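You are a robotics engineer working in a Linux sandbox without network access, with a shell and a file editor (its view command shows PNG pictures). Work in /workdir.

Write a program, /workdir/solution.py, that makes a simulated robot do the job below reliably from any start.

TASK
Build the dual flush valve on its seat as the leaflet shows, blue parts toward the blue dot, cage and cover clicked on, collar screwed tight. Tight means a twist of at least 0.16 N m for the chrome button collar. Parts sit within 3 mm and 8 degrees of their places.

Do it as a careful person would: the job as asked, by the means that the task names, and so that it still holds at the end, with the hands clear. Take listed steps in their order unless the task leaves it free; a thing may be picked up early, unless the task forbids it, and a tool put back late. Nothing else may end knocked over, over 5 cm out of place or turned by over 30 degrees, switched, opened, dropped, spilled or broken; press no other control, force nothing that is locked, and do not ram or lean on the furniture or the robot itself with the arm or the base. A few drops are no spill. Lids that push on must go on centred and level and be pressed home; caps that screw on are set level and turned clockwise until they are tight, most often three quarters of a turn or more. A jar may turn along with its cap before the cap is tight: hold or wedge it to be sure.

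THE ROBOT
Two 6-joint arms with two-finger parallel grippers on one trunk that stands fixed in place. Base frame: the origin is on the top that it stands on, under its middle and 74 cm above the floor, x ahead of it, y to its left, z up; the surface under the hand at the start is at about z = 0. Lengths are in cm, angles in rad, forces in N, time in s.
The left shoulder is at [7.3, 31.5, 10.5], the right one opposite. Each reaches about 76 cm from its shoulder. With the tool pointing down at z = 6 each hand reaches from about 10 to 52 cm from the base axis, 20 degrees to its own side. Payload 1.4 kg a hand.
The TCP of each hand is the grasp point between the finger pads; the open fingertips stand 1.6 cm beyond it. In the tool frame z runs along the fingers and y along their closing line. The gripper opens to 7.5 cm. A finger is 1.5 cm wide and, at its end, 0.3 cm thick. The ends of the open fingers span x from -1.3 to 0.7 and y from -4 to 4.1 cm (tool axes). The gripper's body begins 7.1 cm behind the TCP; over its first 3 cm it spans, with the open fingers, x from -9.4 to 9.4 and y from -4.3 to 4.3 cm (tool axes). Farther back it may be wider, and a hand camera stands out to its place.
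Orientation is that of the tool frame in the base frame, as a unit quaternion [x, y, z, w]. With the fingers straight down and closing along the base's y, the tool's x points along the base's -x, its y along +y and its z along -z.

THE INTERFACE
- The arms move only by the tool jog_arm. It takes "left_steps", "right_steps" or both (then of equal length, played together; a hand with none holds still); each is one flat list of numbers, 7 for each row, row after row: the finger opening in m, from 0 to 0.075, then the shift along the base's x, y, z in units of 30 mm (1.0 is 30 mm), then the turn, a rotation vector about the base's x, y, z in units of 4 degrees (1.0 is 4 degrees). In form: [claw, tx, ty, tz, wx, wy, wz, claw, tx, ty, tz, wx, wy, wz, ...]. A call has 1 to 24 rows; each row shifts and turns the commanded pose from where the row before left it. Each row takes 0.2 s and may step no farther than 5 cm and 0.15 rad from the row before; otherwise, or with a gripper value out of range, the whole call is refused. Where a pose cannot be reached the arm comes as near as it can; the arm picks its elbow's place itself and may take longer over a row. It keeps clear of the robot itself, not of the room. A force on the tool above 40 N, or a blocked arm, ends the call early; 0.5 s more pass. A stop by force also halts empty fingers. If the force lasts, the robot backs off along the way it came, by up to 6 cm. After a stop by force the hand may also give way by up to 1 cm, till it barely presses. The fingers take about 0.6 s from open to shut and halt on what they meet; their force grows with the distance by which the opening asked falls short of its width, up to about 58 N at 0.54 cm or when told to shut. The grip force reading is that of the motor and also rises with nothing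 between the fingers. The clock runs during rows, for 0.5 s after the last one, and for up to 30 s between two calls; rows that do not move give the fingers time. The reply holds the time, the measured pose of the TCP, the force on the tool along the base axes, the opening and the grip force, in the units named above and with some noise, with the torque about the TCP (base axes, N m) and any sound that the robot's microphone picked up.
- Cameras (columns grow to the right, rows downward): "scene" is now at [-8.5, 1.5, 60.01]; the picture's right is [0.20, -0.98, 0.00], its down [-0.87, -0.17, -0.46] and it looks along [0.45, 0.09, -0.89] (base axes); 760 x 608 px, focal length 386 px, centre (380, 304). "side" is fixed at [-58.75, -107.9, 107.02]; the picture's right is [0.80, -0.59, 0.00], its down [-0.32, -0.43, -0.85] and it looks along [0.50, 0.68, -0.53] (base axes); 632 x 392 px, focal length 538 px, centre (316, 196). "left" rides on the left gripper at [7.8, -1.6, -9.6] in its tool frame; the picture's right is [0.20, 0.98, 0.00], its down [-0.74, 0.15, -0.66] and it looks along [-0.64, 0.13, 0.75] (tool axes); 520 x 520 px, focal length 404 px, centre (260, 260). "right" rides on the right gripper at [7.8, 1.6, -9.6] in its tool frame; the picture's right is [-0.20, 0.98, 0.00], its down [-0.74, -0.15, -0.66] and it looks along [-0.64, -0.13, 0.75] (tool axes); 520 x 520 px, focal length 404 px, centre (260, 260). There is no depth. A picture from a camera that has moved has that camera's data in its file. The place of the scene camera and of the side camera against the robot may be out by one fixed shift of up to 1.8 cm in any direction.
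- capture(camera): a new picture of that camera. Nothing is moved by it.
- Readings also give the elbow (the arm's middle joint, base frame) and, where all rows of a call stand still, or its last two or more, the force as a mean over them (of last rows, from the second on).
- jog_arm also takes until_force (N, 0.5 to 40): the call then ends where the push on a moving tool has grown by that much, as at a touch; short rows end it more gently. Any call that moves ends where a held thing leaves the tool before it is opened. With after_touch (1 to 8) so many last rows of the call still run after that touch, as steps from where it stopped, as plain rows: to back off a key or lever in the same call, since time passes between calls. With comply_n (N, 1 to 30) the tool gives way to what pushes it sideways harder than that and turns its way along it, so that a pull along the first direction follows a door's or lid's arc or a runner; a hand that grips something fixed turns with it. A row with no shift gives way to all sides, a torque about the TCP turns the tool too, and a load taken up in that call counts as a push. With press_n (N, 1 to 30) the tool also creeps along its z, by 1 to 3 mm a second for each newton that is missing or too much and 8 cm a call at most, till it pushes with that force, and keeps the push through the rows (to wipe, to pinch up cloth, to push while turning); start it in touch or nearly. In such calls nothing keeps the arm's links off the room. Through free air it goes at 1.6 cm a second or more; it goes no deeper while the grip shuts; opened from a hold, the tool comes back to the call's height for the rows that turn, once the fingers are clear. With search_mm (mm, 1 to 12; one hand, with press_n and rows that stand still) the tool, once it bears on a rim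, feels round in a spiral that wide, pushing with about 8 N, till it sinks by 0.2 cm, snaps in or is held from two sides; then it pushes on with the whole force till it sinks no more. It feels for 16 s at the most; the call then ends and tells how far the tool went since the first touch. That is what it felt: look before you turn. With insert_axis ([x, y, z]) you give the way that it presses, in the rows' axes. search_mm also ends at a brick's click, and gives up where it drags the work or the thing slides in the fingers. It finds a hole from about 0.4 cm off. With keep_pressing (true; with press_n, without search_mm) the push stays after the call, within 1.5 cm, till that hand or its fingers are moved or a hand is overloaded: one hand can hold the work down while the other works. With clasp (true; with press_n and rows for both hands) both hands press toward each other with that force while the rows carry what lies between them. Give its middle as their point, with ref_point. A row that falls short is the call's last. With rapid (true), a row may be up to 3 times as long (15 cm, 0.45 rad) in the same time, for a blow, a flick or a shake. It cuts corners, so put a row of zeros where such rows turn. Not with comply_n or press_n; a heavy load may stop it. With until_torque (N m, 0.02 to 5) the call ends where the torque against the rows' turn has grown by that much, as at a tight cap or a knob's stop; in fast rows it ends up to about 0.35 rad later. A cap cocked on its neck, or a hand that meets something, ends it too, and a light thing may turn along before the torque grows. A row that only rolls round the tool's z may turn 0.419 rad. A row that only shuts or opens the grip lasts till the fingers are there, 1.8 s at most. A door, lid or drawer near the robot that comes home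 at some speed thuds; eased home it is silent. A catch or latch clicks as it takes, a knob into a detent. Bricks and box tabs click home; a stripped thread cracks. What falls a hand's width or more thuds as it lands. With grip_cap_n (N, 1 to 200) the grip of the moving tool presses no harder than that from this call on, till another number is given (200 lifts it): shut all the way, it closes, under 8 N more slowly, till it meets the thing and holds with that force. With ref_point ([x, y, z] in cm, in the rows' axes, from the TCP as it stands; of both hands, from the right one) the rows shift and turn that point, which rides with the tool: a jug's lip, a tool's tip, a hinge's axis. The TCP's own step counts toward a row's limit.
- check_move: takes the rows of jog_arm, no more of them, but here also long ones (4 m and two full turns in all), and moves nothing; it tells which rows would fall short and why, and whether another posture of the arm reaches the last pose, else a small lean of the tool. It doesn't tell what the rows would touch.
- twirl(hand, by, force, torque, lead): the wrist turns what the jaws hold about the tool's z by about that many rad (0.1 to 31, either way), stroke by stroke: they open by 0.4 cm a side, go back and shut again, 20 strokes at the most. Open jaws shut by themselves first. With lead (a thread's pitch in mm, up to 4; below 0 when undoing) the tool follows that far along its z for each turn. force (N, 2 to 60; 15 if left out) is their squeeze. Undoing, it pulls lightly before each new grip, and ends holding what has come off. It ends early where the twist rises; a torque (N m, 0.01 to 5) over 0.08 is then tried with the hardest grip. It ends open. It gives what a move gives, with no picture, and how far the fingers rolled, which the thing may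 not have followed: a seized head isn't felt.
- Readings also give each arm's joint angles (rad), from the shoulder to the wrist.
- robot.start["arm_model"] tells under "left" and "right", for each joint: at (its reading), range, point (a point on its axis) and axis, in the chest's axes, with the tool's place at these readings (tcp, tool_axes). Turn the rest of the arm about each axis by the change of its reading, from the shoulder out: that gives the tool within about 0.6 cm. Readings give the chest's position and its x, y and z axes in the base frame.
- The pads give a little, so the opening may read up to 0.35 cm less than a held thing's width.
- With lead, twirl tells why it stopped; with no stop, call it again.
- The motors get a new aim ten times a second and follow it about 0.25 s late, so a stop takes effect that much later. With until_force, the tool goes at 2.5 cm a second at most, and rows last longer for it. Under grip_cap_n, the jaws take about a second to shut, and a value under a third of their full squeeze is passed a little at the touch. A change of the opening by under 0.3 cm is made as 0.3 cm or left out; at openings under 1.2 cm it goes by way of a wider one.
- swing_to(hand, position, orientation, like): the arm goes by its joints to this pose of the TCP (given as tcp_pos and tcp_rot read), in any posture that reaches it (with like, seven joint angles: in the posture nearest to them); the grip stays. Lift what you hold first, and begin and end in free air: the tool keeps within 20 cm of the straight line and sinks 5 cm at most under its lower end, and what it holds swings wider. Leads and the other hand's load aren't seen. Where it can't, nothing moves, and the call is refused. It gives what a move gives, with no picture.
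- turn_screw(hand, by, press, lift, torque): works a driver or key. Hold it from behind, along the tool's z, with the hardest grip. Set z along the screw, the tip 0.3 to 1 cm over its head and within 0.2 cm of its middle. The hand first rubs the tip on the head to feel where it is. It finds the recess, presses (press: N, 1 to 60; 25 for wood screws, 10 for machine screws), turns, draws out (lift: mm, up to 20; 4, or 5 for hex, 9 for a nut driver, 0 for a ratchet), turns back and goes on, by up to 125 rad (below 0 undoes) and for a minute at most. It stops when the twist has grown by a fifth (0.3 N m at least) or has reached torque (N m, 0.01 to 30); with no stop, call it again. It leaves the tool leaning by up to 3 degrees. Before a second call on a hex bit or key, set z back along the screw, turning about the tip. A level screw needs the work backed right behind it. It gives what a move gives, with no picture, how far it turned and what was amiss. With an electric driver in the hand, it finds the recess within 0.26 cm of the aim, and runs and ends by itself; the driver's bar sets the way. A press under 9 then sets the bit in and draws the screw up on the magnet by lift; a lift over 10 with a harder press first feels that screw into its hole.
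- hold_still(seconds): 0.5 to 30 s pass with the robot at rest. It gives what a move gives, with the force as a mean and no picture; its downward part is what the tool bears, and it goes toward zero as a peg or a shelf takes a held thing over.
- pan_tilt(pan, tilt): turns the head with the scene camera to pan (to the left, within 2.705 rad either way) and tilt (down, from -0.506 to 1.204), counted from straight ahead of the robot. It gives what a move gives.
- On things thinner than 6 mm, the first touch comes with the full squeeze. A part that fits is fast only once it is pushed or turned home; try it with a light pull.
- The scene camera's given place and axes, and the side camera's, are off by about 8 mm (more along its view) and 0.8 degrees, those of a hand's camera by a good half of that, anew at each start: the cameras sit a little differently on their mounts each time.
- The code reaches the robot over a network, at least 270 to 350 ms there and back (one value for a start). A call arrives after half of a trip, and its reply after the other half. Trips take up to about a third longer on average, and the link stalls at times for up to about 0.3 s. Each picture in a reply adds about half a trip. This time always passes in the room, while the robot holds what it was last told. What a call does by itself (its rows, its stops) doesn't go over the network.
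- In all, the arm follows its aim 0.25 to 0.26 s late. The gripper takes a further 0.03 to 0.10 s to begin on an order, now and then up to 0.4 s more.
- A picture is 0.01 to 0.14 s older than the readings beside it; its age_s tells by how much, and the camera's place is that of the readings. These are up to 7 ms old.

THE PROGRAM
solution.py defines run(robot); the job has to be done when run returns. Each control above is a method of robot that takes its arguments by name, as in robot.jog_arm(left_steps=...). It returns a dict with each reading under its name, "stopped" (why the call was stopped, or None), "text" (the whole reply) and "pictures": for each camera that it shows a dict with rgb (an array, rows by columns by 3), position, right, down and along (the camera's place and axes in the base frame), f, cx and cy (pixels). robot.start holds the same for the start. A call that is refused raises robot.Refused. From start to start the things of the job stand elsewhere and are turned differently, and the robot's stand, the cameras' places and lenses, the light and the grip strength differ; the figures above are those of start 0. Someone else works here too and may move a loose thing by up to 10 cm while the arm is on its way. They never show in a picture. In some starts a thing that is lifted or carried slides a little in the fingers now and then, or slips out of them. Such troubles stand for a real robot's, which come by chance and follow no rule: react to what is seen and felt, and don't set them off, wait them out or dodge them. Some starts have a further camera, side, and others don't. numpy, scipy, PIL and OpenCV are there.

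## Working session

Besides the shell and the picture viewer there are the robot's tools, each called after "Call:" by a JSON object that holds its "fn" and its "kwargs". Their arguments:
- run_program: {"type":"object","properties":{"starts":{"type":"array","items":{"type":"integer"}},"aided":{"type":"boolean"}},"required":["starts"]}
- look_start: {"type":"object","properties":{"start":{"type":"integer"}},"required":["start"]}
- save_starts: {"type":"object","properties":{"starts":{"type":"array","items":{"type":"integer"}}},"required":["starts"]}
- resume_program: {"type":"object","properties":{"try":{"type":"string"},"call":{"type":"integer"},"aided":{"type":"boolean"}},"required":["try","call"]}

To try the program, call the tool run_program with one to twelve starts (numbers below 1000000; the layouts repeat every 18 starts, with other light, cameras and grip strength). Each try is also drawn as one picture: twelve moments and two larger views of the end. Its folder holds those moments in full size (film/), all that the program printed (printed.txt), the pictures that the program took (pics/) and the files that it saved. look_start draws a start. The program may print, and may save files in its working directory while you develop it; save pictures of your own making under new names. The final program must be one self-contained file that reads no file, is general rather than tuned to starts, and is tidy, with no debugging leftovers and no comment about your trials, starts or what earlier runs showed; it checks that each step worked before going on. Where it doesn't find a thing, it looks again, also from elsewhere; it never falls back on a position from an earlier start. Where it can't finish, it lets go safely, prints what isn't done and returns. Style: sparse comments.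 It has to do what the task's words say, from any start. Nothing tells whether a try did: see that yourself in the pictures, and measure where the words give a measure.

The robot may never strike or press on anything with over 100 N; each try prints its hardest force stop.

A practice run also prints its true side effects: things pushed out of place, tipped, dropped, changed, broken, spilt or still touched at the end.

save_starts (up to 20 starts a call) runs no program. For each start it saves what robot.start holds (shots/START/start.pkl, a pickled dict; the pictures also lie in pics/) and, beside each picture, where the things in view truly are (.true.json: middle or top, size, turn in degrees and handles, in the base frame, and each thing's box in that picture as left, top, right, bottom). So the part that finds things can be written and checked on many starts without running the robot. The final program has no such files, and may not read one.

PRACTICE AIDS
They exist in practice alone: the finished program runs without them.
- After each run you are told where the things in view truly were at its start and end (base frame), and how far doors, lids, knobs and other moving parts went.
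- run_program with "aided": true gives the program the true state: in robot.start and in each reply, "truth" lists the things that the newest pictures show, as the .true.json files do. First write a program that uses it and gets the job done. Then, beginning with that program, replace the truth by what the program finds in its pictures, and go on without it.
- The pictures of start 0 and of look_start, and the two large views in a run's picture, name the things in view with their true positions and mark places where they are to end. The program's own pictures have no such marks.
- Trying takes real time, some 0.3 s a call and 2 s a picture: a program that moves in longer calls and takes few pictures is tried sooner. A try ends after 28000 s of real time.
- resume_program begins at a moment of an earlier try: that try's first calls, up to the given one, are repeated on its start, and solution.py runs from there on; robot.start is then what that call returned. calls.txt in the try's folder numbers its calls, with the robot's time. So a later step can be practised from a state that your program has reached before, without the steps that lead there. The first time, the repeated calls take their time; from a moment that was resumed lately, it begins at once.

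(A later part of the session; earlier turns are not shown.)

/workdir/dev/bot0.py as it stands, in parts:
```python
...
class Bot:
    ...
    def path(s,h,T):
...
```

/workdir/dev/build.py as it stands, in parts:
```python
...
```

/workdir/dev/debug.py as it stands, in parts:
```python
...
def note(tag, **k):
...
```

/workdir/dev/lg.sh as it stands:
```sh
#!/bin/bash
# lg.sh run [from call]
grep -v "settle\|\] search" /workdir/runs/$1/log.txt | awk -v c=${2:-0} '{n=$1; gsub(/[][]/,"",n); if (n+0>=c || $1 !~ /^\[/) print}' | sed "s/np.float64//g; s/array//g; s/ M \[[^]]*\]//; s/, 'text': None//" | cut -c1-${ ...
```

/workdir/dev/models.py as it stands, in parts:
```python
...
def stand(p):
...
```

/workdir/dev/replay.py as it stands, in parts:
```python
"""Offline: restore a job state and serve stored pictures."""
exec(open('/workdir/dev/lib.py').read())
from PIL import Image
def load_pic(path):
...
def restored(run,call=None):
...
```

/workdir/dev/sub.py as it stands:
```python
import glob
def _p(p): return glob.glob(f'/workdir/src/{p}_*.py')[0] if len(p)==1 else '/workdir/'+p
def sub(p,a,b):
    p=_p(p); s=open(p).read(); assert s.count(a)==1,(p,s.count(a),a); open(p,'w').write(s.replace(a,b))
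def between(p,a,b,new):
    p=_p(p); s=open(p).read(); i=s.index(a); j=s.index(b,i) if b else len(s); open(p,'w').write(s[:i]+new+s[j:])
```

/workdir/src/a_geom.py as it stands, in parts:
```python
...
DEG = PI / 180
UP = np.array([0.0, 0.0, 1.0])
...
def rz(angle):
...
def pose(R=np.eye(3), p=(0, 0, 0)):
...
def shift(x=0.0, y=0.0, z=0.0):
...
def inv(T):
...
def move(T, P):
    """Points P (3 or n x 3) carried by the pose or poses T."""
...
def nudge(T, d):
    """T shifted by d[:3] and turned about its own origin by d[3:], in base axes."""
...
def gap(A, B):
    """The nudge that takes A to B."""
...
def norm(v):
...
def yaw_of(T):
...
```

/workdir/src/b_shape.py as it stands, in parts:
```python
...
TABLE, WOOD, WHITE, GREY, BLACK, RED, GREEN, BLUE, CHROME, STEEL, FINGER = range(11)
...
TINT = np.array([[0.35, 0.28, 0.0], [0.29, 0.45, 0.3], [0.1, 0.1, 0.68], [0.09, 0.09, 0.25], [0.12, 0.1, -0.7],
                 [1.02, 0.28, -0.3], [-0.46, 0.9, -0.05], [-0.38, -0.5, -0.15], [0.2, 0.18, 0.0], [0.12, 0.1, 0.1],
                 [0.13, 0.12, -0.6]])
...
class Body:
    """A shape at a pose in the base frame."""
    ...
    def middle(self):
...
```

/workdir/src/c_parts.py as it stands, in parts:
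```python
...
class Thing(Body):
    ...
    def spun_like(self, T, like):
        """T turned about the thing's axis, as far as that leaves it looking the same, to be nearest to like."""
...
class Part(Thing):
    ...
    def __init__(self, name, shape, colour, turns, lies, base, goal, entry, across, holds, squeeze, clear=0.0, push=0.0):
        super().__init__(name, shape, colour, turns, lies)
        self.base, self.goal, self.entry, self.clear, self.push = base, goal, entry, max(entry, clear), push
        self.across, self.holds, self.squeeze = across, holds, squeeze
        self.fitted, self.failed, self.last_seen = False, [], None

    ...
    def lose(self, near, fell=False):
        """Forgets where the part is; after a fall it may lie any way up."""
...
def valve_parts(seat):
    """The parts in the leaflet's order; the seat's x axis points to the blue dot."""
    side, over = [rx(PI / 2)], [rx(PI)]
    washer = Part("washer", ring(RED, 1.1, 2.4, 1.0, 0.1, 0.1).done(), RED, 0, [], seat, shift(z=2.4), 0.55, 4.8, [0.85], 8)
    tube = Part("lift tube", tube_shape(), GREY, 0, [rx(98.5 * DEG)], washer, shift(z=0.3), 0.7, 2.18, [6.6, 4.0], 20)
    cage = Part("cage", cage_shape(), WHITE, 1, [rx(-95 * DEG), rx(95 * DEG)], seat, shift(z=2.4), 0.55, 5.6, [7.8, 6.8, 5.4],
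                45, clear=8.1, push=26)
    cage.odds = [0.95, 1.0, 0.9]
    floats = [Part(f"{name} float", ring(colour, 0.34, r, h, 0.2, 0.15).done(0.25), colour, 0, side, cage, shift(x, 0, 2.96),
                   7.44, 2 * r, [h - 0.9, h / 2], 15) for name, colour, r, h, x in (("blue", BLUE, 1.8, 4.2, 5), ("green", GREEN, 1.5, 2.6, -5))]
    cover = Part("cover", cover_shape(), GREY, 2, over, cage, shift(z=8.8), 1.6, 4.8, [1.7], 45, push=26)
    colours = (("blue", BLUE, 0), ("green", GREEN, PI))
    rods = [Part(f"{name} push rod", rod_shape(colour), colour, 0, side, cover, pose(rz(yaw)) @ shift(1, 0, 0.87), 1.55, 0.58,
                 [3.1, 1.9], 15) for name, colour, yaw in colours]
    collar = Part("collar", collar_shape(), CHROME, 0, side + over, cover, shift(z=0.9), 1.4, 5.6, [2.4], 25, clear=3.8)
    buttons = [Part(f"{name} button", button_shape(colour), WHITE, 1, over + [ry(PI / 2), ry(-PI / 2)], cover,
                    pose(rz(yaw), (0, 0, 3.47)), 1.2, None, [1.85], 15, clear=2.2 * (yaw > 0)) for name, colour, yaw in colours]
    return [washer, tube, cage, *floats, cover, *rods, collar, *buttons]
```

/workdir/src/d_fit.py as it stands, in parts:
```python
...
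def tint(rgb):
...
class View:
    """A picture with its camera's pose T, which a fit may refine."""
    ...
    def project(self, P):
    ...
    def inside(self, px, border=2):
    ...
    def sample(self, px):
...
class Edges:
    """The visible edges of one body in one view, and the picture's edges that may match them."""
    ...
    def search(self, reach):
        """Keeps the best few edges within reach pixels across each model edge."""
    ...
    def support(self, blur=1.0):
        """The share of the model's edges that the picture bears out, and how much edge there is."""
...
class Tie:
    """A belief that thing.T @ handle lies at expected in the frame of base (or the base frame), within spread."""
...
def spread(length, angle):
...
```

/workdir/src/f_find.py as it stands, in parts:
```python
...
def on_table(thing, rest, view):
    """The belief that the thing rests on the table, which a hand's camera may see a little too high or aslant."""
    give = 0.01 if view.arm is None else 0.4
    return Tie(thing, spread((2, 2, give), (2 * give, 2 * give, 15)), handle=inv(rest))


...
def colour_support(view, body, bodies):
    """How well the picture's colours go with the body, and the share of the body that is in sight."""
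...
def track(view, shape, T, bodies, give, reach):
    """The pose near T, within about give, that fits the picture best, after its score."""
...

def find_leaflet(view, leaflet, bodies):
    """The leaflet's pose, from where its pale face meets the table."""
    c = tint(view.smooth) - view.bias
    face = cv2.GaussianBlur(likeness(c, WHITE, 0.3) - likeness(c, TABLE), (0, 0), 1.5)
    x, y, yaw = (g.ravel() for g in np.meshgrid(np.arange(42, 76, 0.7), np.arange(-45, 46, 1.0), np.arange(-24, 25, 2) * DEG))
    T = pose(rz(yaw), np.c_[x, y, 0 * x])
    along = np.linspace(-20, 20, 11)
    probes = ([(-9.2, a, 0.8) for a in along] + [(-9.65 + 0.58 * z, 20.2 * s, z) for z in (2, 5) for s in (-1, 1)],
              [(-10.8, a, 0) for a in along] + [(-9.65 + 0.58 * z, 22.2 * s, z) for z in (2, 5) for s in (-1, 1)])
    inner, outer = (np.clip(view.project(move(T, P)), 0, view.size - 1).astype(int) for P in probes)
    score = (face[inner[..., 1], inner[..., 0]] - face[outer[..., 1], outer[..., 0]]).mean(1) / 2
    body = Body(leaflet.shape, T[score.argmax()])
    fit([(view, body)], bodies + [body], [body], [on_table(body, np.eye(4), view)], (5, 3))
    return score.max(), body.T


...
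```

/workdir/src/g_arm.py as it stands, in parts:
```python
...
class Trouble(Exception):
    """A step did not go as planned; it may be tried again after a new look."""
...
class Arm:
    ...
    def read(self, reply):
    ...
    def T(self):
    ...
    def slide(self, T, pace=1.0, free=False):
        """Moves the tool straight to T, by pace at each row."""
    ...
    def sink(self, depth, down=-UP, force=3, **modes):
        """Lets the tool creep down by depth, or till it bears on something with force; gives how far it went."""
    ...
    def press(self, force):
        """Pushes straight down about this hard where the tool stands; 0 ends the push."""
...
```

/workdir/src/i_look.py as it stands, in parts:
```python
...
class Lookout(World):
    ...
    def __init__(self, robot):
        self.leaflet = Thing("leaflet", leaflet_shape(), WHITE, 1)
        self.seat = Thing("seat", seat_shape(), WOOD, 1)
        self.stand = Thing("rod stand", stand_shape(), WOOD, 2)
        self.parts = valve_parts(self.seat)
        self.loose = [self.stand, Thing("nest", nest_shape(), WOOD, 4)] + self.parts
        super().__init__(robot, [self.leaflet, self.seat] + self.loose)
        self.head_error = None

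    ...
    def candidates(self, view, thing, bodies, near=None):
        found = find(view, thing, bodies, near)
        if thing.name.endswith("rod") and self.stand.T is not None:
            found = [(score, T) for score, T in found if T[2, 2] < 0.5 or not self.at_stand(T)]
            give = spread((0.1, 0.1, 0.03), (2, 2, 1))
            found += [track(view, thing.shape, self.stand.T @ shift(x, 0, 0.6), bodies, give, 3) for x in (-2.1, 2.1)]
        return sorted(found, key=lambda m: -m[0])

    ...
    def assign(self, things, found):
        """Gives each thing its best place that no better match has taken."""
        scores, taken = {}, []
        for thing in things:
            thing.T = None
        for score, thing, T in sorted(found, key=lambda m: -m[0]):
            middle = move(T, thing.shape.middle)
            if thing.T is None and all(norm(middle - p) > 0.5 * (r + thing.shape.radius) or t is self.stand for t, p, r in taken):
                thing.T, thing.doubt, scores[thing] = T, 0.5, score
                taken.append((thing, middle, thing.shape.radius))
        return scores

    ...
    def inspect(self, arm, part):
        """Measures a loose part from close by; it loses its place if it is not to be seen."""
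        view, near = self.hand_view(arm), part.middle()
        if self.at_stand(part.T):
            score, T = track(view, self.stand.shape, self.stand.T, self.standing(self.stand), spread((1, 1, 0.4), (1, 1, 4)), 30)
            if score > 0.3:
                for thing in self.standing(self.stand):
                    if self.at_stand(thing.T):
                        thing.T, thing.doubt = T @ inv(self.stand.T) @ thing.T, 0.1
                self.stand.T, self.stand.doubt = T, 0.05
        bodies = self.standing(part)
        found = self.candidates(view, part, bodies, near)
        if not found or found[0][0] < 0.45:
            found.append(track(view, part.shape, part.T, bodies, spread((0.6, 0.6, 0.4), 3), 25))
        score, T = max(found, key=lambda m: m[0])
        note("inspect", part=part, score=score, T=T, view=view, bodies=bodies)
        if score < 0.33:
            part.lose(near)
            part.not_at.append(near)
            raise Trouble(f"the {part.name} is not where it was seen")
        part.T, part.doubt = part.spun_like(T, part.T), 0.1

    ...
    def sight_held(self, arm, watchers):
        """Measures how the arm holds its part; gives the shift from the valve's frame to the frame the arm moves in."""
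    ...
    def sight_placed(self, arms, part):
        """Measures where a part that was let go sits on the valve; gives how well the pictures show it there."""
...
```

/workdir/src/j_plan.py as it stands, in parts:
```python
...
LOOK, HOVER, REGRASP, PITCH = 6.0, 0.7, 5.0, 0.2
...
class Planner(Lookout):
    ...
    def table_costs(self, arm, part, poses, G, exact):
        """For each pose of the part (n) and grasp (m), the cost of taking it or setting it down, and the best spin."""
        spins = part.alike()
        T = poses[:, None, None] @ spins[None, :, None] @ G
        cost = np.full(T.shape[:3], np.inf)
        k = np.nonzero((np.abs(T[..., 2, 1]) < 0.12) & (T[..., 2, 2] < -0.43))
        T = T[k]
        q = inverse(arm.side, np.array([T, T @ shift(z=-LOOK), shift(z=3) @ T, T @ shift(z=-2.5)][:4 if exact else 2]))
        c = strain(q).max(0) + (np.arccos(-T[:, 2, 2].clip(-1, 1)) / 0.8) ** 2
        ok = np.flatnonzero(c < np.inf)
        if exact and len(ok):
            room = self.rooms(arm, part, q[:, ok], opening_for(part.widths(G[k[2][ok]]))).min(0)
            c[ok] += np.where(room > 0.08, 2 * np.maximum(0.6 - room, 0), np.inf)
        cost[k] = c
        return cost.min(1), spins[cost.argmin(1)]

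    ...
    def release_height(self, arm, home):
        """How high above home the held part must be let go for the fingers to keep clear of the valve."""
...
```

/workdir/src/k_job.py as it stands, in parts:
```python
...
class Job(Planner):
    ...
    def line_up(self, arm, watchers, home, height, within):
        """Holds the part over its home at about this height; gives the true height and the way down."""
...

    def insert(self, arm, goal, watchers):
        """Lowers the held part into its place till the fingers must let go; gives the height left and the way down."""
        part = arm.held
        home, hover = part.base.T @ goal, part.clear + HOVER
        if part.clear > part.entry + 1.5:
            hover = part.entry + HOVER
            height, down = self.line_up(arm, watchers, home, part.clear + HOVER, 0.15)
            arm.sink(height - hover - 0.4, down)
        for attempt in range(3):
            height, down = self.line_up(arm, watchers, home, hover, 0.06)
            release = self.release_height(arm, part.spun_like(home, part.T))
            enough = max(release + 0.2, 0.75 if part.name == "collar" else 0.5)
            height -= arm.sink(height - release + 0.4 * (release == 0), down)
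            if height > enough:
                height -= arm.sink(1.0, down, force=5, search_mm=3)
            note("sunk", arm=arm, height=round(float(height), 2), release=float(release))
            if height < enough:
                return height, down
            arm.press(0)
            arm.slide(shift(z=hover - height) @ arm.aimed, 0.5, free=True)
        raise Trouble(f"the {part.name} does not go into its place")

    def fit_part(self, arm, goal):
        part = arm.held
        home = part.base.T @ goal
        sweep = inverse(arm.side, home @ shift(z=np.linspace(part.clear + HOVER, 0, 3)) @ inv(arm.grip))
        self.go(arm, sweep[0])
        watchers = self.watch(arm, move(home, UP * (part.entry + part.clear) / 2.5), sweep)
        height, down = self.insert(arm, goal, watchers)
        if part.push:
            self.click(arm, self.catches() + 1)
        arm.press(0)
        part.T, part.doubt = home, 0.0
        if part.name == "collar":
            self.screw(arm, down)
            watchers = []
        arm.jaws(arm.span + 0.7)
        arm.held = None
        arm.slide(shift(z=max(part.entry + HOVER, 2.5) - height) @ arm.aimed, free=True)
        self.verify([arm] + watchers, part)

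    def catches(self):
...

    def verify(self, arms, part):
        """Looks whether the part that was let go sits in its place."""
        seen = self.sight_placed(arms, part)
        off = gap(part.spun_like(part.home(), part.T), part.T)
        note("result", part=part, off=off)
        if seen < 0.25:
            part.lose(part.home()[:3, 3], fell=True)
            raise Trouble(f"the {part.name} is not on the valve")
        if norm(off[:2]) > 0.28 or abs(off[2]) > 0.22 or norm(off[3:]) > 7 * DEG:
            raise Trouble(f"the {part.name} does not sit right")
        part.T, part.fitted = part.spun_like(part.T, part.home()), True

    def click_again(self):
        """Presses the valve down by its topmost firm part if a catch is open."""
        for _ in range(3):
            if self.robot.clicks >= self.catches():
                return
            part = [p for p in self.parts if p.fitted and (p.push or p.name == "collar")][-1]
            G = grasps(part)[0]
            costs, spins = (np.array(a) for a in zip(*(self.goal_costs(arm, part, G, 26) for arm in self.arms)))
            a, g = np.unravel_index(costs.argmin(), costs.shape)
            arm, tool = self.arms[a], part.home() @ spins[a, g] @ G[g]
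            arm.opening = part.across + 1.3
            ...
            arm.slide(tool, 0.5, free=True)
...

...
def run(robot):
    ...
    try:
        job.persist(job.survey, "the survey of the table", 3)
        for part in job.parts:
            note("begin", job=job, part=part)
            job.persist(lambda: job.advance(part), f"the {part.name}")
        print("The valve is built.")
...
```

View /workdir/v/a.jpg

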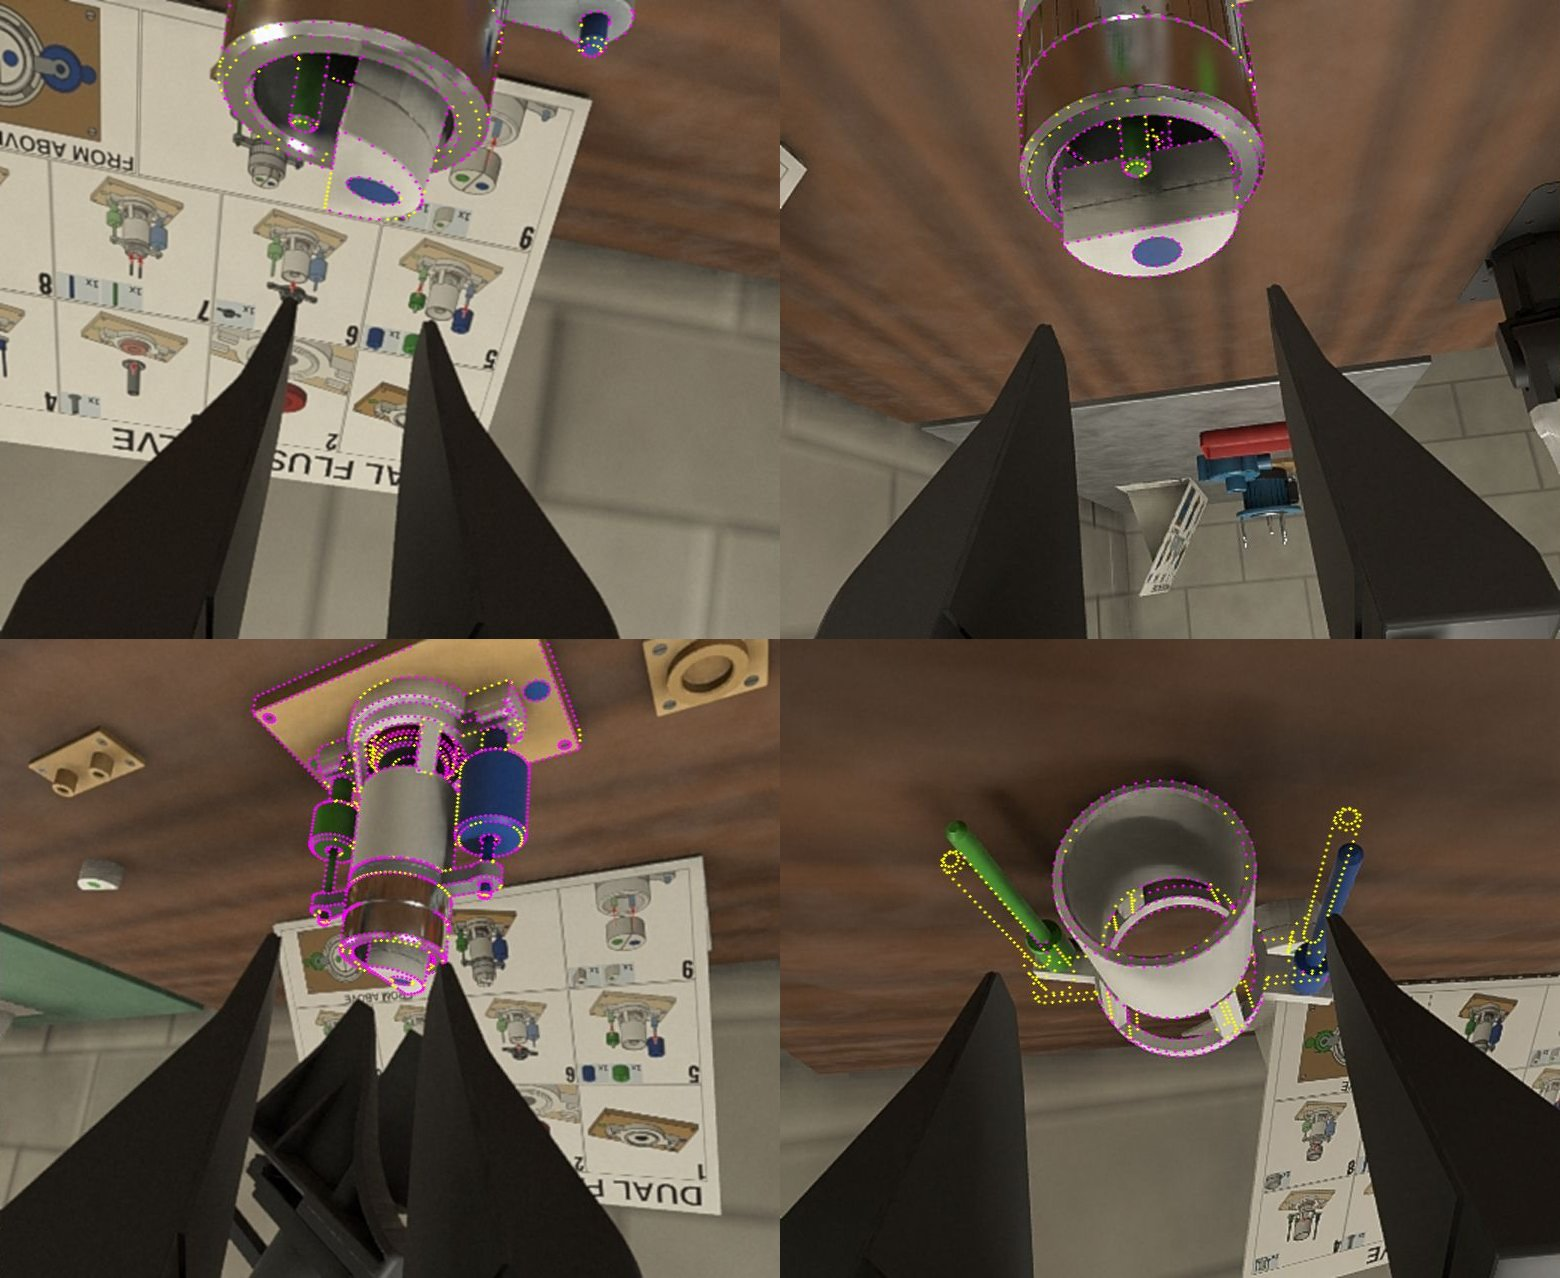

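```bash
cd /workdir && dev/lg.sh 040_start19 332 190 | head -8;  dev/lg.sh 040_start24 330 190 | grep -v "held\|hover\|sink" | head -14; for s in 19 20 22 24; do grep "found\|search" runs/040_start$s/log.txt | cut -c1-330 | head -12; done; ls runs/040_start24/*rod* runs/040_start22/*rod*
```

```text
[332] placed blue push rod own 0.75/36 0.48/18 base 0.66/384 0.57/125
[332]   result blue push rod [0.1 -0.2 -0.7mm -0.6 0.5 -0.0deg]
[332] ===== green push rod 450s
[332] plan green push rod right cost 0.2+0.3 tilt 20 tcp z 3.79 at [ 28.06 -33.61   0.6 ]  []
[334] inspect green push rod score 0.57 edges 0.61 43 moved [1.4 -5.4 -3.3mm 0.0 1.1 -0.0deg] z 0.27
[337]   reach {} [-0.2 -0.4 -0.1mm 0.1 0.1 -0.0deg] F [0.3 1.  1.4] w 2.8
[338]   gripped {}  F [-0.58  0.56  0.88] w 1.31
[340] TROUBLE the jaws did not close on the green push rod
[356] , line 2037, in run
    job.persist(lambda: job.advance(part), f"the {part.name}")
  File "solution.py", line 1993, in persist
    if step():
  File "solution.py", line 2037, in <lambda>
    job.persist(lambda: job.advance(part), f"the {part.name}")
  File "solution.py", line 2007, in advance
    self.search([part], self.seat.T[:3, 3] if part.last_seen is None else part.last_seen)
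  File "solution.py", line 1417, in search
    found += [(score, thing, T) for score, T in self.candidates(view, thing, bodies) if score > 0.25
  File "solution.py", line 1400, in candidates
    found = find(view, thing, bodies, near)
  File "solution.py", line 915, in find
    found.append((score * np.sqrt(edges[0].support()[0]), body.T))
[4] search {'low': {}}
[38] search {'low': {'rod stand': 0.52, 'blue push rod': 0.0, 'green push rod': 0.39, 'blue button': 0.55}}
[40] search {'low': {'rod stand': 0.0, 'blue push rod': 0.0, 'blue button': 0.55}}
[42] search {'low': {'rod stand': 0.0, 'blue push rod': 0.0}}
[46] search {'low': {'rod stand': 0.0, 'blue push rod': 0.0}}
[48] search {'low': {'rod stand': 0.0, 'blue push rod': 0.0}}
[54] search {'low': {'rod stand': 0.0, 'blue push rod': 0.33}}
[56] search {'low': {'rod stand': 0.0, 'blue push rod': 0.33}}
[57] found {'leaflet': [64.0, -15.2], 'seat': [33.6, -7.8], 'rod stand': None, 'nest': [36.1, 7.3], 'washer': [45.7, 24.1], 'lift tube': [43.4, -26.2], 'cage': [19.4, -47.1], 'blue float': [30.4, 12.3], 'green float': [17.2, -14.4], 'cover': [22.7, -1.7], 'blue push rod': [29.7, -31.0], 'green push rod': [28.0, -33.6], 'collar':
[136] search {'low': {'cage': 0.0}}
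[138] search {'low': {'cage': 0.0}}
[140] search {'low': {'cage': 0.0}}
[4] search {'low': {'seat': 0.42}}
[6] search {'low': {}}
[42] search {'low': {'rod stand': 0.48, 'cage': 0.45, 'blue push rod': 0.0, 'green push rod': 0.32, 'collar': 0.54, 'blue button': 0.51, 'green button': 0.42}}
[44] search {'low': {'rod stand': 0.0, 'cage': 0.54, 'blue push rod': 0.0, 'green push rod': 0.53, 'collar': 0.54, 'blue button': 0.53, 'green button': 0.53}}
[46] search {'low': {'rod stand': 0.0, 'cage': 0.54, 'blue push rod': 0.0, 'green push rod': 0.53, 'blue button': 0.53, 'green button': 0.53}}
[50] search {'low': {'rod stand': 0.0, 'cage': 0.54, 'blue push rod': 0.0, 'green push rod': 0.53, 'blue button': 0.55, 'green button': 0.53}}
[52] search {'low': {'rod stand': 0.0, 'cage': 0.54, 'blue push rod': 0.0, 'green push rod': 0.53, 'blue button': 0.55, 'green button': 0.53}}
[58] search {'low': {'rod stand': 0.0, 'cage': 0.54, 'blue push rod': 0.0, 'green push rod': 0.53}}
[60] search {'low': {'rod stand': 0.0, 'cage': 0.54, 'blue push rod': 0.0, 'green push rod': 0.53}}
[61] found {'leaflet': [62.3, -3.0], 'seat': [33.8, -2.4], 'rod stand': None, 'nest': [36.0, 12.6], 'washer': [22.4, -11.4], 'lift tube': [40.1, 27.6], 'cage': [21.9, -42.9], 'blue float': [34.3, 19.1], 'green float': [48.5, -24.2], 'cover': [45.0, 14.6], 'blue push rod': None, 'green push rod': [28.5, -28.3], 'collar': [36.9, -
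    found = self.candidates(view, part, bodies, near)
    found = find(view, thing, bodies, near)
[4] search {'low': {}}
[39] search {'low': {'rod stand': 0.54, 'blue push rod': 0.0, 'green push rod': 0.43}}
[41] search {'low': {'rod stand': 0.0, 'blue push rod': 0.0}}
[43] search {'low': {'rod stand': 0.0, 'blue push rod': 0.0}}
[47] search {'low': {'rod stand': 0.0, 'blue push rod': 0.0}}
[49] search {'low': {'rod stand': 0.0, 'blue push rod': 0.0}}
[55] search {'low': {'rod stand': 0.0, 'blue push rod': 0.0}}
[57] search {'low': {'blue push rod': 0.0}}
[58] found {'leaflet': [56.2, -1.6], 'seat': [27.8, 7.1], 'rod stand': [21.9, -16.5], 'nest': [30.3, 22.2], 'washer': [38.8, 15.6], 'lift tube': [28.8, 30.3], 'cage': [32.9, -11.6], 'blue float': [36.3, 40.7], 'green float': [37.4, -0.9], 'cover': [9.4, 11.5], 'blue push rod': None, 'green push rod': [21.8, -18.6], 'collar': [28
[308] search {'low': {'blue push rod': 0.0}}
[310] search {'low': {'blue push rod': 0.0}}
[312] search {'low': {'blue push rod': 0.0}}
[4] search {'low': {}}
[39] search {'low': {'rod stand': 0.51, 'lift tube': 0.25, 'cage': 0.49, 'blue push rod': 0.0, 'green push rod': 0.39}}
[41] search {'low': {'rod stand': 0.0, 'lift tube': 0.25, 'cage': 0.5, 'blue push rod': 0.0}}
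[43] search {'low': {'rod stand': 0.0, 'cage': 0.5, 'blue push rod': 0.0}}
[47] search {'low': {'rod stand': 0.0, 'cage': 0.51, 'blue push rod': 0.0}}
[49] search {'low': {'rod stand': 0.0, 'cage': 0.51, 'blue push rod': 0.0}}
[55] search {'low': {'rod stand': 0.0, 'cage': 0.51, 'blue push rod': 0.0}}
[57] search {'low': {'rod stand': 0.0, 'cage': 0.51, 'blue push rod': 0.0}}
[58] found {'leaflet': [63.7, 19.1], 'seat': [32.8, 21.8], 'rod stand': None, 'nest': [35.4, 37.0], 'washer': [28.4, 48.9], 'lift tube': [15.8, 39.7], 'cage': [15.3, -9.6], 'blue float': [15.8, 18.8], 'green float': [14.4, 13.0], 'cover': [47.6, 48.9], 'blue push rod': None, 'green push rod': [26.8, -3.9], 'collar': [41.3, -0.8]
[266] search {'low': {'blue push rod': 0.0}}
[268] search {'low': {'blue push rod': 0.0}}
[270] search {'low': {'blue push rod': 0.0}}
runs/040_start24/o0302_inspect_blue_push_rod.jpgls: cannot access 'runs/040_start22/*rod*': No such file or directory
```

```bash
cd /workdir && python3 - <<'EOF'
import sys; sys.path.insert(0,'/workdir/dev')
from sub import *
sub('i','''            if thing.T is None and all(norm(middle - p) > 0.5 * (r + thing.shape.radius) or t is self.stand for t, p, r in taken):
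                thing.T, thing.doubt, scores[thing] = T, 0.5, score
                taken.append((thing, middle, thing.shape.radius))
''','''            rivals = [t for t in scores if not (self.stand in (t, thing) and {t, thing} & set(self.rods))]
            if thing.T is None and all(norm(middle - t.middle()) > 0.5 * (t.shape.radius + thing.shape.radius) for t in rivals):
                thing.T, thing.doubt, scores[thing] = T, 0.5, score
''')
sub('i','scores, taken = {}, []\n','scores = {}\n')
sub('i','''        self.loose = [''','''        self.rods = [part for part in self.parts if part.name.endswith("rod")]
        self.loose = [''')
sub('i','if thing.name.endswith("rod") and','if thing in self.rods and')
EOF
cat > dev/t25.py <<'EOF'
exec(open('/workdir/dev/replay.py').read())
ims=[]
for run,call in (('040_start22',39),('040_start24',39),('040_start19',38),('040_start20',42)):
    job,r=restored(run,min(pickle.load(open(f'/workdir/runs/{run}/states.pkl','rb'))))
    f=glob.glob(f'/workdir/runs/{run}/pics/{call:03d}_scene.png')[0]
    v=View(load_pic(f)); v.T=nudge(v.T,job.head_error)
    job.stand.T=None
    b=[job.seat,job.leaflet]
    s,job.stand.T=job.candidates(v,job.stand,b)[0]; print(run,'stand',s,job.stand.T[:3,3],yaw_of(job.stand.T)/DEG)
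    b.append(job.stand); es=[]
    for rod in job.rods:
        for x in (-2.1,2.1):
            body=Body(rod.shape,job.stand.T@shift(x,0,0.6)); give = spread((0.1, 0.1, 0.03), (2, 2, 1))
            sc,body.T=track(v,rod.shape,body.T,b,give,3); e=Edges(v,body,b+[body]); e.search(2.5)
            print(' ',rod.name,x,round(sc,2),colour_support(v,body,b+[body]),e.support())
    c=v.project(job.stand.middle()).astype(int)
    ims.append(cv2.resize(v.rgb[c[1]-35:c[1]+25,c[0]-35:c[0]+35,::-1],None,fx=5,fy=5,interpolation=cv2.INTER_CUBIC))
cv2.imwrite('/workdir/v/a.png',np.hstack(ims))
EOF
python3 dev/t25.py
```

```text
Traceback (most recent call last):
  File "/workdir/dev/t25.py", line 5, in <module>
    f=glob.glob(f'/workdir/runs/{run}/pics/{call:03d}_scene.png')[0]
      ~~~~~~~~~~~~~~~~~~~~~~~~~~~~~~~~~~~~~~~~~~~~~~~~~~~~~~~~~~~^^^
IndexError: list index out of range
```

View /workdir/v/a.png

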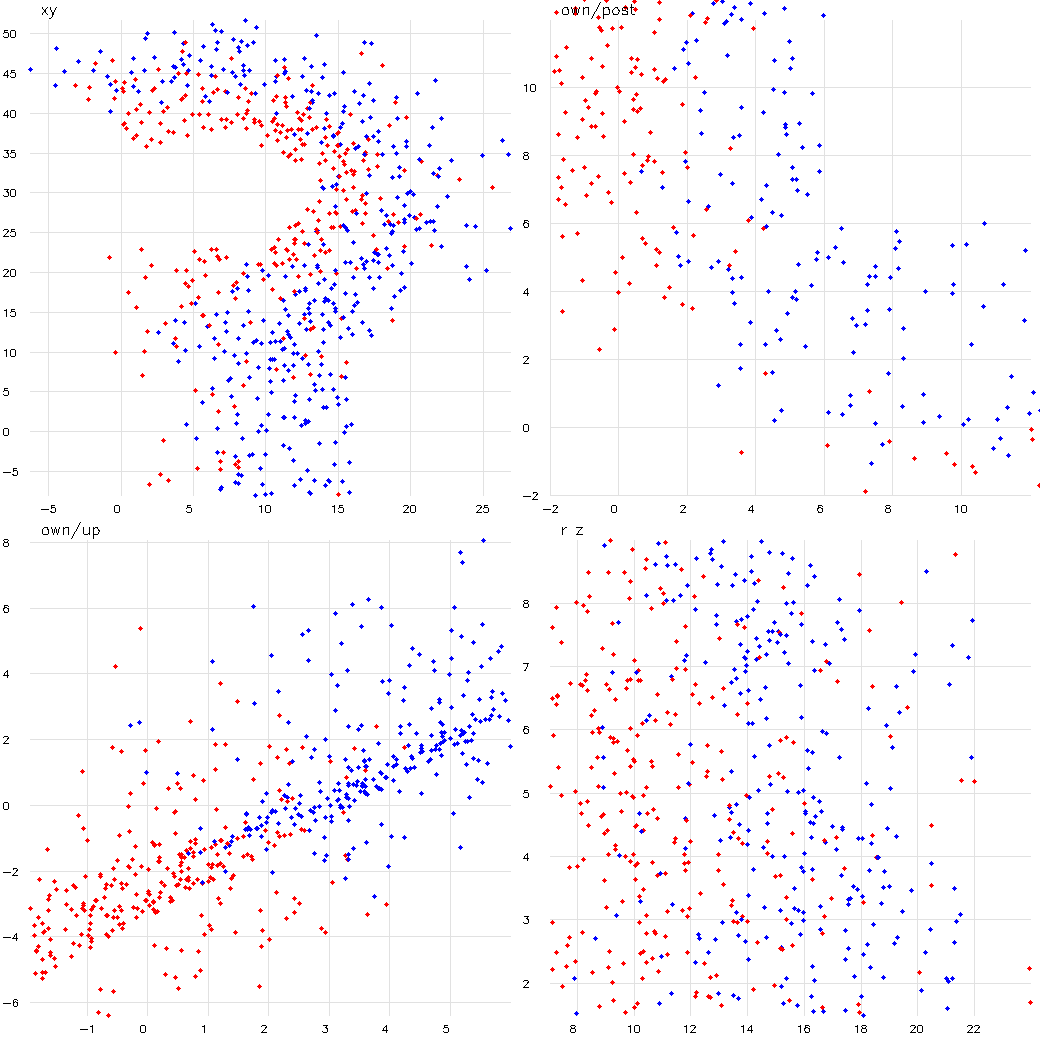

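```bash
cd /workdir && ls runs/040_start22/pics | grep png | head -30 | tr '\n' ' '; grep -n capture runs/040_start22/calls.txt | head -16 | cut -c1-100; du -sh runs; df -h /workdir | tail -1
```

```text
000_left.png 000_right.png 000_scene.png 000_side.png 006_scene.png 011_left.png 015_left.png 020_left.png 023_left.png 025_left.png 034_right.png 036_right.png 039_right.png 043_right.png 046_right.png 052_scene.png 054_scene.png 057_scene.png 059_scene.png 064_scene.png 066_scene.png 073_scene.png 075_scene.png 080_left.png 089_left.png 090_right.png 093_left.png 094_right.png 101_left.png 102_right.png 4:4 12.9 s capture
8:8 24.9 s capture
11:11 33.6 s capture
14:14 45.0 s capture
16:16 51.0 s capture
18:18 55.3 s capture
24:24 77.4 s capture
26:26 81.6 s capture
28:28 87.3 s capture
31:31 95.0 s capture
33:33 100.2 s capture
37:37 124.8 s capture
39:39 127.2 s capture
41:41 135.3 s capture
43:43 138.4 s capture
47:47 146.8 s capture
1.5G	runs
/dev/vda        252G  3.0G   79G   4% /
```

```bash
cd /workdir && cat >> dev/replay.py <<'EOF'
def pic_of(run,call):
    caps=[int(l.split()[0]) for l in open(f'/workdir/runs/{run}/calls.txt') if 'capture' in l]
    fs=sorted((f for f in glob.glob(f'/workdir/runs/{run}/pics/*.png') if not os.path.basename(f).startswith('000_')),key=lambda f:int(os.path.basename(f).split('_')[0]))
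    return fs[len(fs)-len(caps)+caps.index(call)]
EOF
sed -i "s|f=glob.glob(f'/workdir/runs/{run}/pics/{call:03d}_scene.png')\[0\]|f=pic_of(run,call)|" dev/t25.py; python3 dev/t25.py
```

```text
040_start22 stand 0.5350845427332662 [ 21.45 -17.24  -0.  ] 90.900968937536
  blue push rod -2.1 0.01 (0.10299194126072739, np.float64(0.7547169811320755)) (0.01111576342904815, 7.187069984589349)
  blue push rod 2.1 0.09 (0.1599844433186659, np.float64(0.7583497053045186)) (0.4023784642773784, 6.6130106849226475)
  green push rod -2.1 0.43 (0.5726308619506891, np.float64(0.7468619246861925)) (0.6941355975982092, 7.004353038392196)
  green push rod 2.1 0.01 (0.11798605182546254, np.float64(0.7624750499001997)) (0.013882731834714388, 6.79584394817559)
040_start24 stand 0.5080519757465609 [26.33 -1.58 -0.  ] 89.88328115729007
  blue push rod -2.1 0.01 (0.10285493585287031, np.float64(0.7684630738522954)) (0.010025910569079057, 6.297854302534611)
  blue push rod 2.1 0.07 (0.1459443805840483, np.float64(0.7652495378927912)) (0.30814746673416044, 6.232836606946831)
  green push rod -2.1 0.39 (0.5431871298282555, np.float64(0.7569721115537849)) (0.6333435138740178, 6.138036693338181)
  green push rod 2.1 0.01 (0.11945249840158606, np.float64(0.7703703703703704)) (0.010765192467906828, 6.2424992878535495)
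040_start19 stand 0.5041158711060482 [ 27.38 -30.57  -0.  ] 91.22587785035142
  blue push rod -2.1 0.01 (0.10282617768832139, np.float64(0.7456521739130435)) (0.007644777778117828, 6.674877981791298)
  blue push rod 2.1 0.06 (0.13779607151675885, np.float64(0.7385229540918163)) (0.27057690015939456, 6.6223561316635395)
  green push rod -2.1 0.39 (0.4972982987592921, np.float64(0.7294372294372294)) (0.7419735559849308, 6.6375139884638985)
  green push rod 2.1 0.01 (0.11947438323199373, np.float64(0.7474949899799599)) (0.010413746739031978, 6.637629819410026)
040_start20 stand 0.4812974812394479 [ 27.27 -26.2   -0.  ] 92.73059799032968
  blue push rod -2.1 0.01 (0.10314366463100531, np.float64(0.7444444444444445)) (0.010849231754642787, 6.034962652819373)
  blue push rod 2.1 0.04 (0.11969357229837796, np.float64(0.742798353909465)) (0.10821051690419774, 5.964469903313149)
  green push rod -2.1 0.32 (0.46623360523665514, np.float64(0.7345132743362832)) (0.5978274502057277, 6.002434093534587)
  green push rod 2.1 0.01 (0.12084136681266358, np.float64(0.7448132780082988)) (0.010868040810085272, 5.977072036834286)
```

View /workdir/v/a.png

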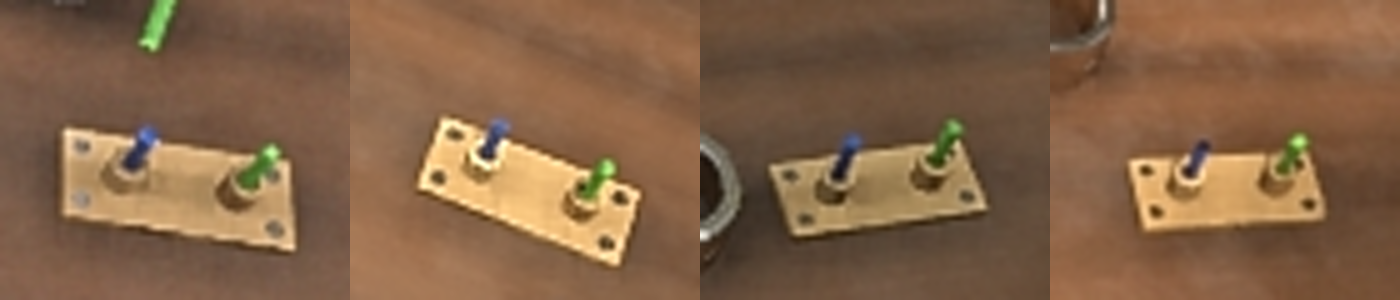

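```bash
cd /workdir && cat >> dev/t25.py <<'EOF'
for run,call in (('040_start22',39),('040_start24',39),('040_start19',38),('040_start20',42)):
    job,r=restored(run,min(pickle.load(open(f'/workdir/runs/{run}/states.pkl','rb'))))
    v=View(load_pic(pic_of(run,call))); v.T=nudge(v.T,job.head_error); job.stand.T=None
    s,T=job.candidates(v,job.stand,[job.seat,job.leaflet])[0]
    for x in (-2.1,2.1):
        px=v.project(move(T@shift(x,0,0.6),np.outer(np.linspace(2,3.5,4),UP)))
        g=np.stack(np.meshgrid(np.arange(-2,2.1,.5),np.arange(-1,1.1,.5)),-1).reshape(-1,2)
        c=tint(v.sample(px[:,None]+g))-v.bias
        k=c[...,0].argmin(1); print(x,c[np.arange(4),k].mean(0), tint(v.sample(v.project(job.parts[3].middle())[None]))[0]-v.bias)
EOF
python3 dev/t25.py | tail -8
```

```text
-2.1 [-0.26  0.88 -0.1 ] [-0.36 -0.45  0.19]
2.1 [-0.01 -0.29  0.08] [-0.36 -0.45  0.19]
-2.1 [-0.22  0.8   0.04] [-0.28 -0.42  0.36]
2.1 [ 0.04 -0.26 -0.05] [-0.28 -0.42  0.36]
-2.1 [-0.19  0.85 -0.1 ] [-0.32 -0.45  0.26]
2.1 [ 0.07 -0.22 -0.07] [-0.32 -0.45  0.26]
-2.1 [-0.18  0.76 -0.02] [-0.52 -0.54  0.2 ]
2.1 [ 0.15 -0.17 -0.16] [-0.52 -0.54  0.2 ]
```

```bash
cd /workdir && python3 - <<'EOF'
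import sys; sys.path.insert(0,'/workdir/dev')
from sub import *
sub('f','''def find_leaflet(''','''def streak(view, rod, T):
    """A score for a rod at T that is too thin for the picture to show its colour unmixed."""
    around = np.stack(np.meshgrid(*[np.arange(-2, 2.1, 0.5)] * 2), -1).reshape(-1, 2)
    px = view.project(move(T, np.outer(np.linspace(2, 3.5, 4), UP)))[:, None] + around
    c = tint(view.sample(px))[..., :2] - view.bias[:2] - TINT[TABLE, :2]
    u, v = want = TINT[rod.colour, :2] - TINT[TABLE, :2]
    share = (c @ want - 0.5 * np.abs(c @ (v, -u))) / (want @ want)
    return min(3 * (share.max(1).mean() - 0.2), 0.56) * view.inside(px).all(), T


def find_leaflet(''')
sub('i','''            give = spread((0.1, 0.1, 0.03), (2, 2, 1))
            found += [track(view, thing.shape, self.stand.T @ shift(x, 0, 0.6), bodies, give, 3) for x in (-2.1, 2.1)]
''','''            for T in self.stand.T @ shift([-2.1, 2.1], 0, 0.6):
                give = spread((0.1, 0.1, 0.03), (2, 2, 1))
                found.append(track(view, thing.shape, T, bodies, give, 3) if view.arm else streak(view, thing, T))
''')
sub('f','''    give = 0.01 if view.arm is None else 0.4
    return Tie(thing, spread((2, 2, give), (2 * give, 2 * give, 15)), handle=inv(rest))''','''    give = 0.01 if view.arm is None else 0.4
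    roll = 8 if abs(rest[1, 2]) > 0.9 else 2 * give
    return Tie(thing, spread((2, 2, give), (2 * give, roll, 15)), handle=inv(rest) @ shift(*move(rest, thing.shape.middle)))''')
sub('i','''        if not found or found[0][0] < 0.45:
            found.append(track(view, part.shape, part.T, bodies, spread((0.6, 0.6, 0.4), 3), 25))
''','''        if not found or found[0][0] < 0.55:
            rolls = (0, -12, 12, -24, 24) if part.turns and abs(part.T[2, 2]) < 0.5 else (0,)
            for T in [part.T] + [T for score, T in found[:1] if score > 0.15 and len(rolls) > 1]:
                found += [track(view, part.shape, T @ pose(rz(roll * DEG)), bodies, spread((0.6, 0.6, 0.4), 4), 25) for roll in rolls]
''')
sub('j','''(np.abs(T[..., 2, 1]) < 0.12) & (T[..., 2, 2] < -0.43))''','''(np.abs(T[..., 2, 1]) < (0.45 if exact and part.across else 0.12)) & (T[..., 2, 2] < -0.43))''')
sub('j','''/ 0.8) ** 2
        ok = np.flatnonzero(c < np.inf)''','''/ 0.8) ** 2 + 5 * np.abs(T[:, 2, 1])
        ok = np.flatnonzero(c < np.inf)''')
# buttons
sub('c','''[1.85], 15, clear=2.2 * (yaw > 0)) for name, colour, yaw in colours]
''','''[1.85], 15, clear=2.2) for name, colour, yaw in colours]
    buttons[0].twin, buttons[1].twin = buttons[::-1]
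''')
sub('c','''        self.fitted, self.failed, self.last_seen = False, [], None''','''        self.fitted, self.failed, self.last_seen, self.twin = False, [], None, None''')
between('k','    def insert(self','    def fit_part','''    def slip_beside(self, arm, watchers, home):
        """Lowers a button beside its twin, which leans over while it is alone, and nudges that upright."""
        part = arm.held
        height, down = self.line_up(arm, watchers, home @ shift(0.55), part.clear + HOVER, 0.1)
        height -= arm.sink(height - part.entry - 0.55, down)
        arm.slide(pose(p=-0.5 * home[:3, 0]) @ arm.aimed, 0.12)
        for _ in range(3):
            self.sight_held(arm, watchers)
            off = (part.T[:3, 3] - home[:3, 3] - 0.03 * home[:3, 0]) * [1, 1, 0]
            note("hover", part=part, off=gap(home, part.T))
            if norm(off) < 0.08:
                break
            arm.slide(pose(p=-0.8 * off) @ arm.aimed, 0.05)
        return move(inv(home), part.T[:3, 3])[2], down

    def insert(self, arm, goal, watchers):
        """Lowers the held part into its place till the fingers must let go; gives the height left and the way down."""
        part = arm.held
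        home, hover = part.base.T @ goal, part.entry + HOVER
        beside = part.twin and part.twin.fitted
        if part.clear > part.entry and not part.twin:
            height, down = self.line_up(arm, watchers, home, part.clear + HOVER, 0.15)
            arm.sink(height - hover - 0.4, down)
        for attempt in range(3):
            height, down = self.slip_beside(arm, watchers, home) if beside else self.line_up(arm, watchers, home, hover, 0.06)
            release = self.release_height(arm, part.spun_like(home, part.T))
            enough = max(release + 0.2, 0.75 if part.name == "collar" else 0.5)
            height -= arm.sink(height - release + 0.4 * (release == 0), down)
            if height > enough:
                height -= arm.sink(1.0, down, force=5, search_mm=3)
            note("sunk", arm=arm, height=round(float(height), 2), release=float(release))
            if height < enough:
                return height, down
            arm.press(0)
            arm.slide(shift(z=(part.clear + HOVER if beside else hover) - height) @ arm.aimed, 0.5, free=True)
        raise Trouble(f"the {part.name} does not go into its place")

''')
between('k','    def verify(self','    def click_again','''    def verify(self, arms, part):
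        """Looks whether a part that was let go sits in its place."""
        part.fitted = False
        seen = self.sight_placed(arms, part)
        home = part.spun_like(part.home(), part.T)
        off = gap(home @ shift(*part.shape.middle), part.T @ shift(*part.shape.middle))
        note("result", part=part, off=off)
        if seen < 0.25:
            part.lose(home[:3, 3], fell=True)
            raise Trouble(f"the {part.name} is not on the valve")
        slack = 2 if part.twin and not part.twin.fitted else 1
        if norm(off[:2]) > 0.28 * slack or abs(off[2]) > 0.22 or norm(off[3:]) > 7 * DEG * slack:
            raise Trouble(f"the {part.name} does not sit right")
        part.T, part.fitted = part.spun_like(part.T, part.home()), True

''')
sub('k','''        self.verify([arm] + watchers, part)
''','''        if part.twin and part.twin.fitted:
            part.twin.T = part.twin.home()
        self.verify([arm] + watchers, part)
        if part.twin and part.twin.fitted:
            self.verify([arm] + watchers, part.twin)
''')
sub('k','''        for part in job.parts:
            note("begin", job=job, part=part)
''','''        for part in job.parts + job.parts[-2:]:
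            note("begin", job=job, part=part)
''')
EOF
cat > dev/t26.py <<'EOF'
exec(open('/workdir/dev/replay.py').read())
for run,call in (('040_start22',39),('040_start24',39),('040_start19',38),('040_start20',42)):
    job,r=restored(run,min(pickle.load(open(f'/workdir/runs/{run}/states.pkl','rb'))))
    v=View(load_pic(pic_of(run,call))); v.T=nudge(v.T,job.head_error); job.stand.T=None
    s,job.stand.T=job.candidates(v,job.stand,[job.seat,job.leaflet])[0]
    print([[round(float(s),2) for s,T in job.candidates(v,rod,[job.seat,job.stand])] for rod in job.rods])
EOF
python3 dev/t26.py; python3 dev/build.py RESUME=040_start19,489
```

```text
[[0.56, 0.41, 0.36, 0.27, 0.27, 0.26, 0.26, -0.83], [0.56, 0.48, 0.4, 0.4, 0.35, 0.31, 0.31, 0.11, -0.42]]
[[0.56, 0.28, 0.22, 0.17, 0.16, 0.12, 0.12, -0.75], [0.56, 0.4, 0.39, 0.39, 0.26, 0.26, 0.09, 0.07, -0.54]]
[[0.56, 0.34, 0.23, 0.23, 0.11, 0.07, 0.07, -0.81], [0.56, 0.42, 0.29, 0.29, 0.23, 0.23, 0.18, 0.12, -0.45]]
[[0.51, 0.38, 0.2, 0.2, 0.18, 0.18, 0.11, -0.82], [0.56, 0.36, 0.35, 0.32, 0.31, 0.28, 0.21, -0.37]]
2238 lines
```

Call:
{"fn": "resume_program", "kwargs": {"try": "040_start19", "call": 489}}

```text
start 19: the program ran to its end; ended at 1356 s after 67 calls; force stops 0; side effects: none; picture: runs/041_start19/film.png
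truly, at the start (base frame, cm): red valve washer middle [45.7, 23.4, 0.5], turned -30.0 degrees; grey lift tube middle [42.9, -26.7, 3.9], turned -148.0 degrees; blue float middle [30.4, 11.9, 2.1], turned -68.0 degrees; green float middle [16.8, -14.5, 1.3], turned -180.0 degrees; blue dotted button middle [31.3, 26.8, 1.1], turned 15.0 degrees; green dotted button middle [37.3, -44.9, 1.1], turned 162.0 degrees; valve cage middle [18.5, -47.2, 3.1], turned -4.0 degrees; grey valve cover middle [22.4, -2.0, 1.2], turned -92.0 degrees; chrome button collar middle [27.2, -22.2, 1.7], turned 109.0 degrees; valve leaflet middle [63.3, -16.0, 13.3], turned -92.0 degrees
truly, at the end (base frame, cm): red valve washer middle [33.2, -8.2, 2.9], turned -85.0 degrees; grey lift tube middle [33.2, -8.2, 6.7], turned -106.0 degrees; blue float middle [33.3, -3.2, 7.5], turned -46.0 degrees; green float middle [33.3, -13.2, 6.7], turned -179.0 degrees; blue dotted button middle [33.3, -7.1, 15.8], turned 96.0 degrees; green dotted button middle [33.3, -9.3, 15.8], turned -88.0 degrees; valve cage middle [33.3, -8.2, 7.6], turned -90.0 degrees; grey valve cover middle [33.3, -8.2, 12.4], turned -90.0 degrees; chrome button collar middle [33.3, -8.2, 13.8], turned 125.0 degrees
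The valve is built.
```

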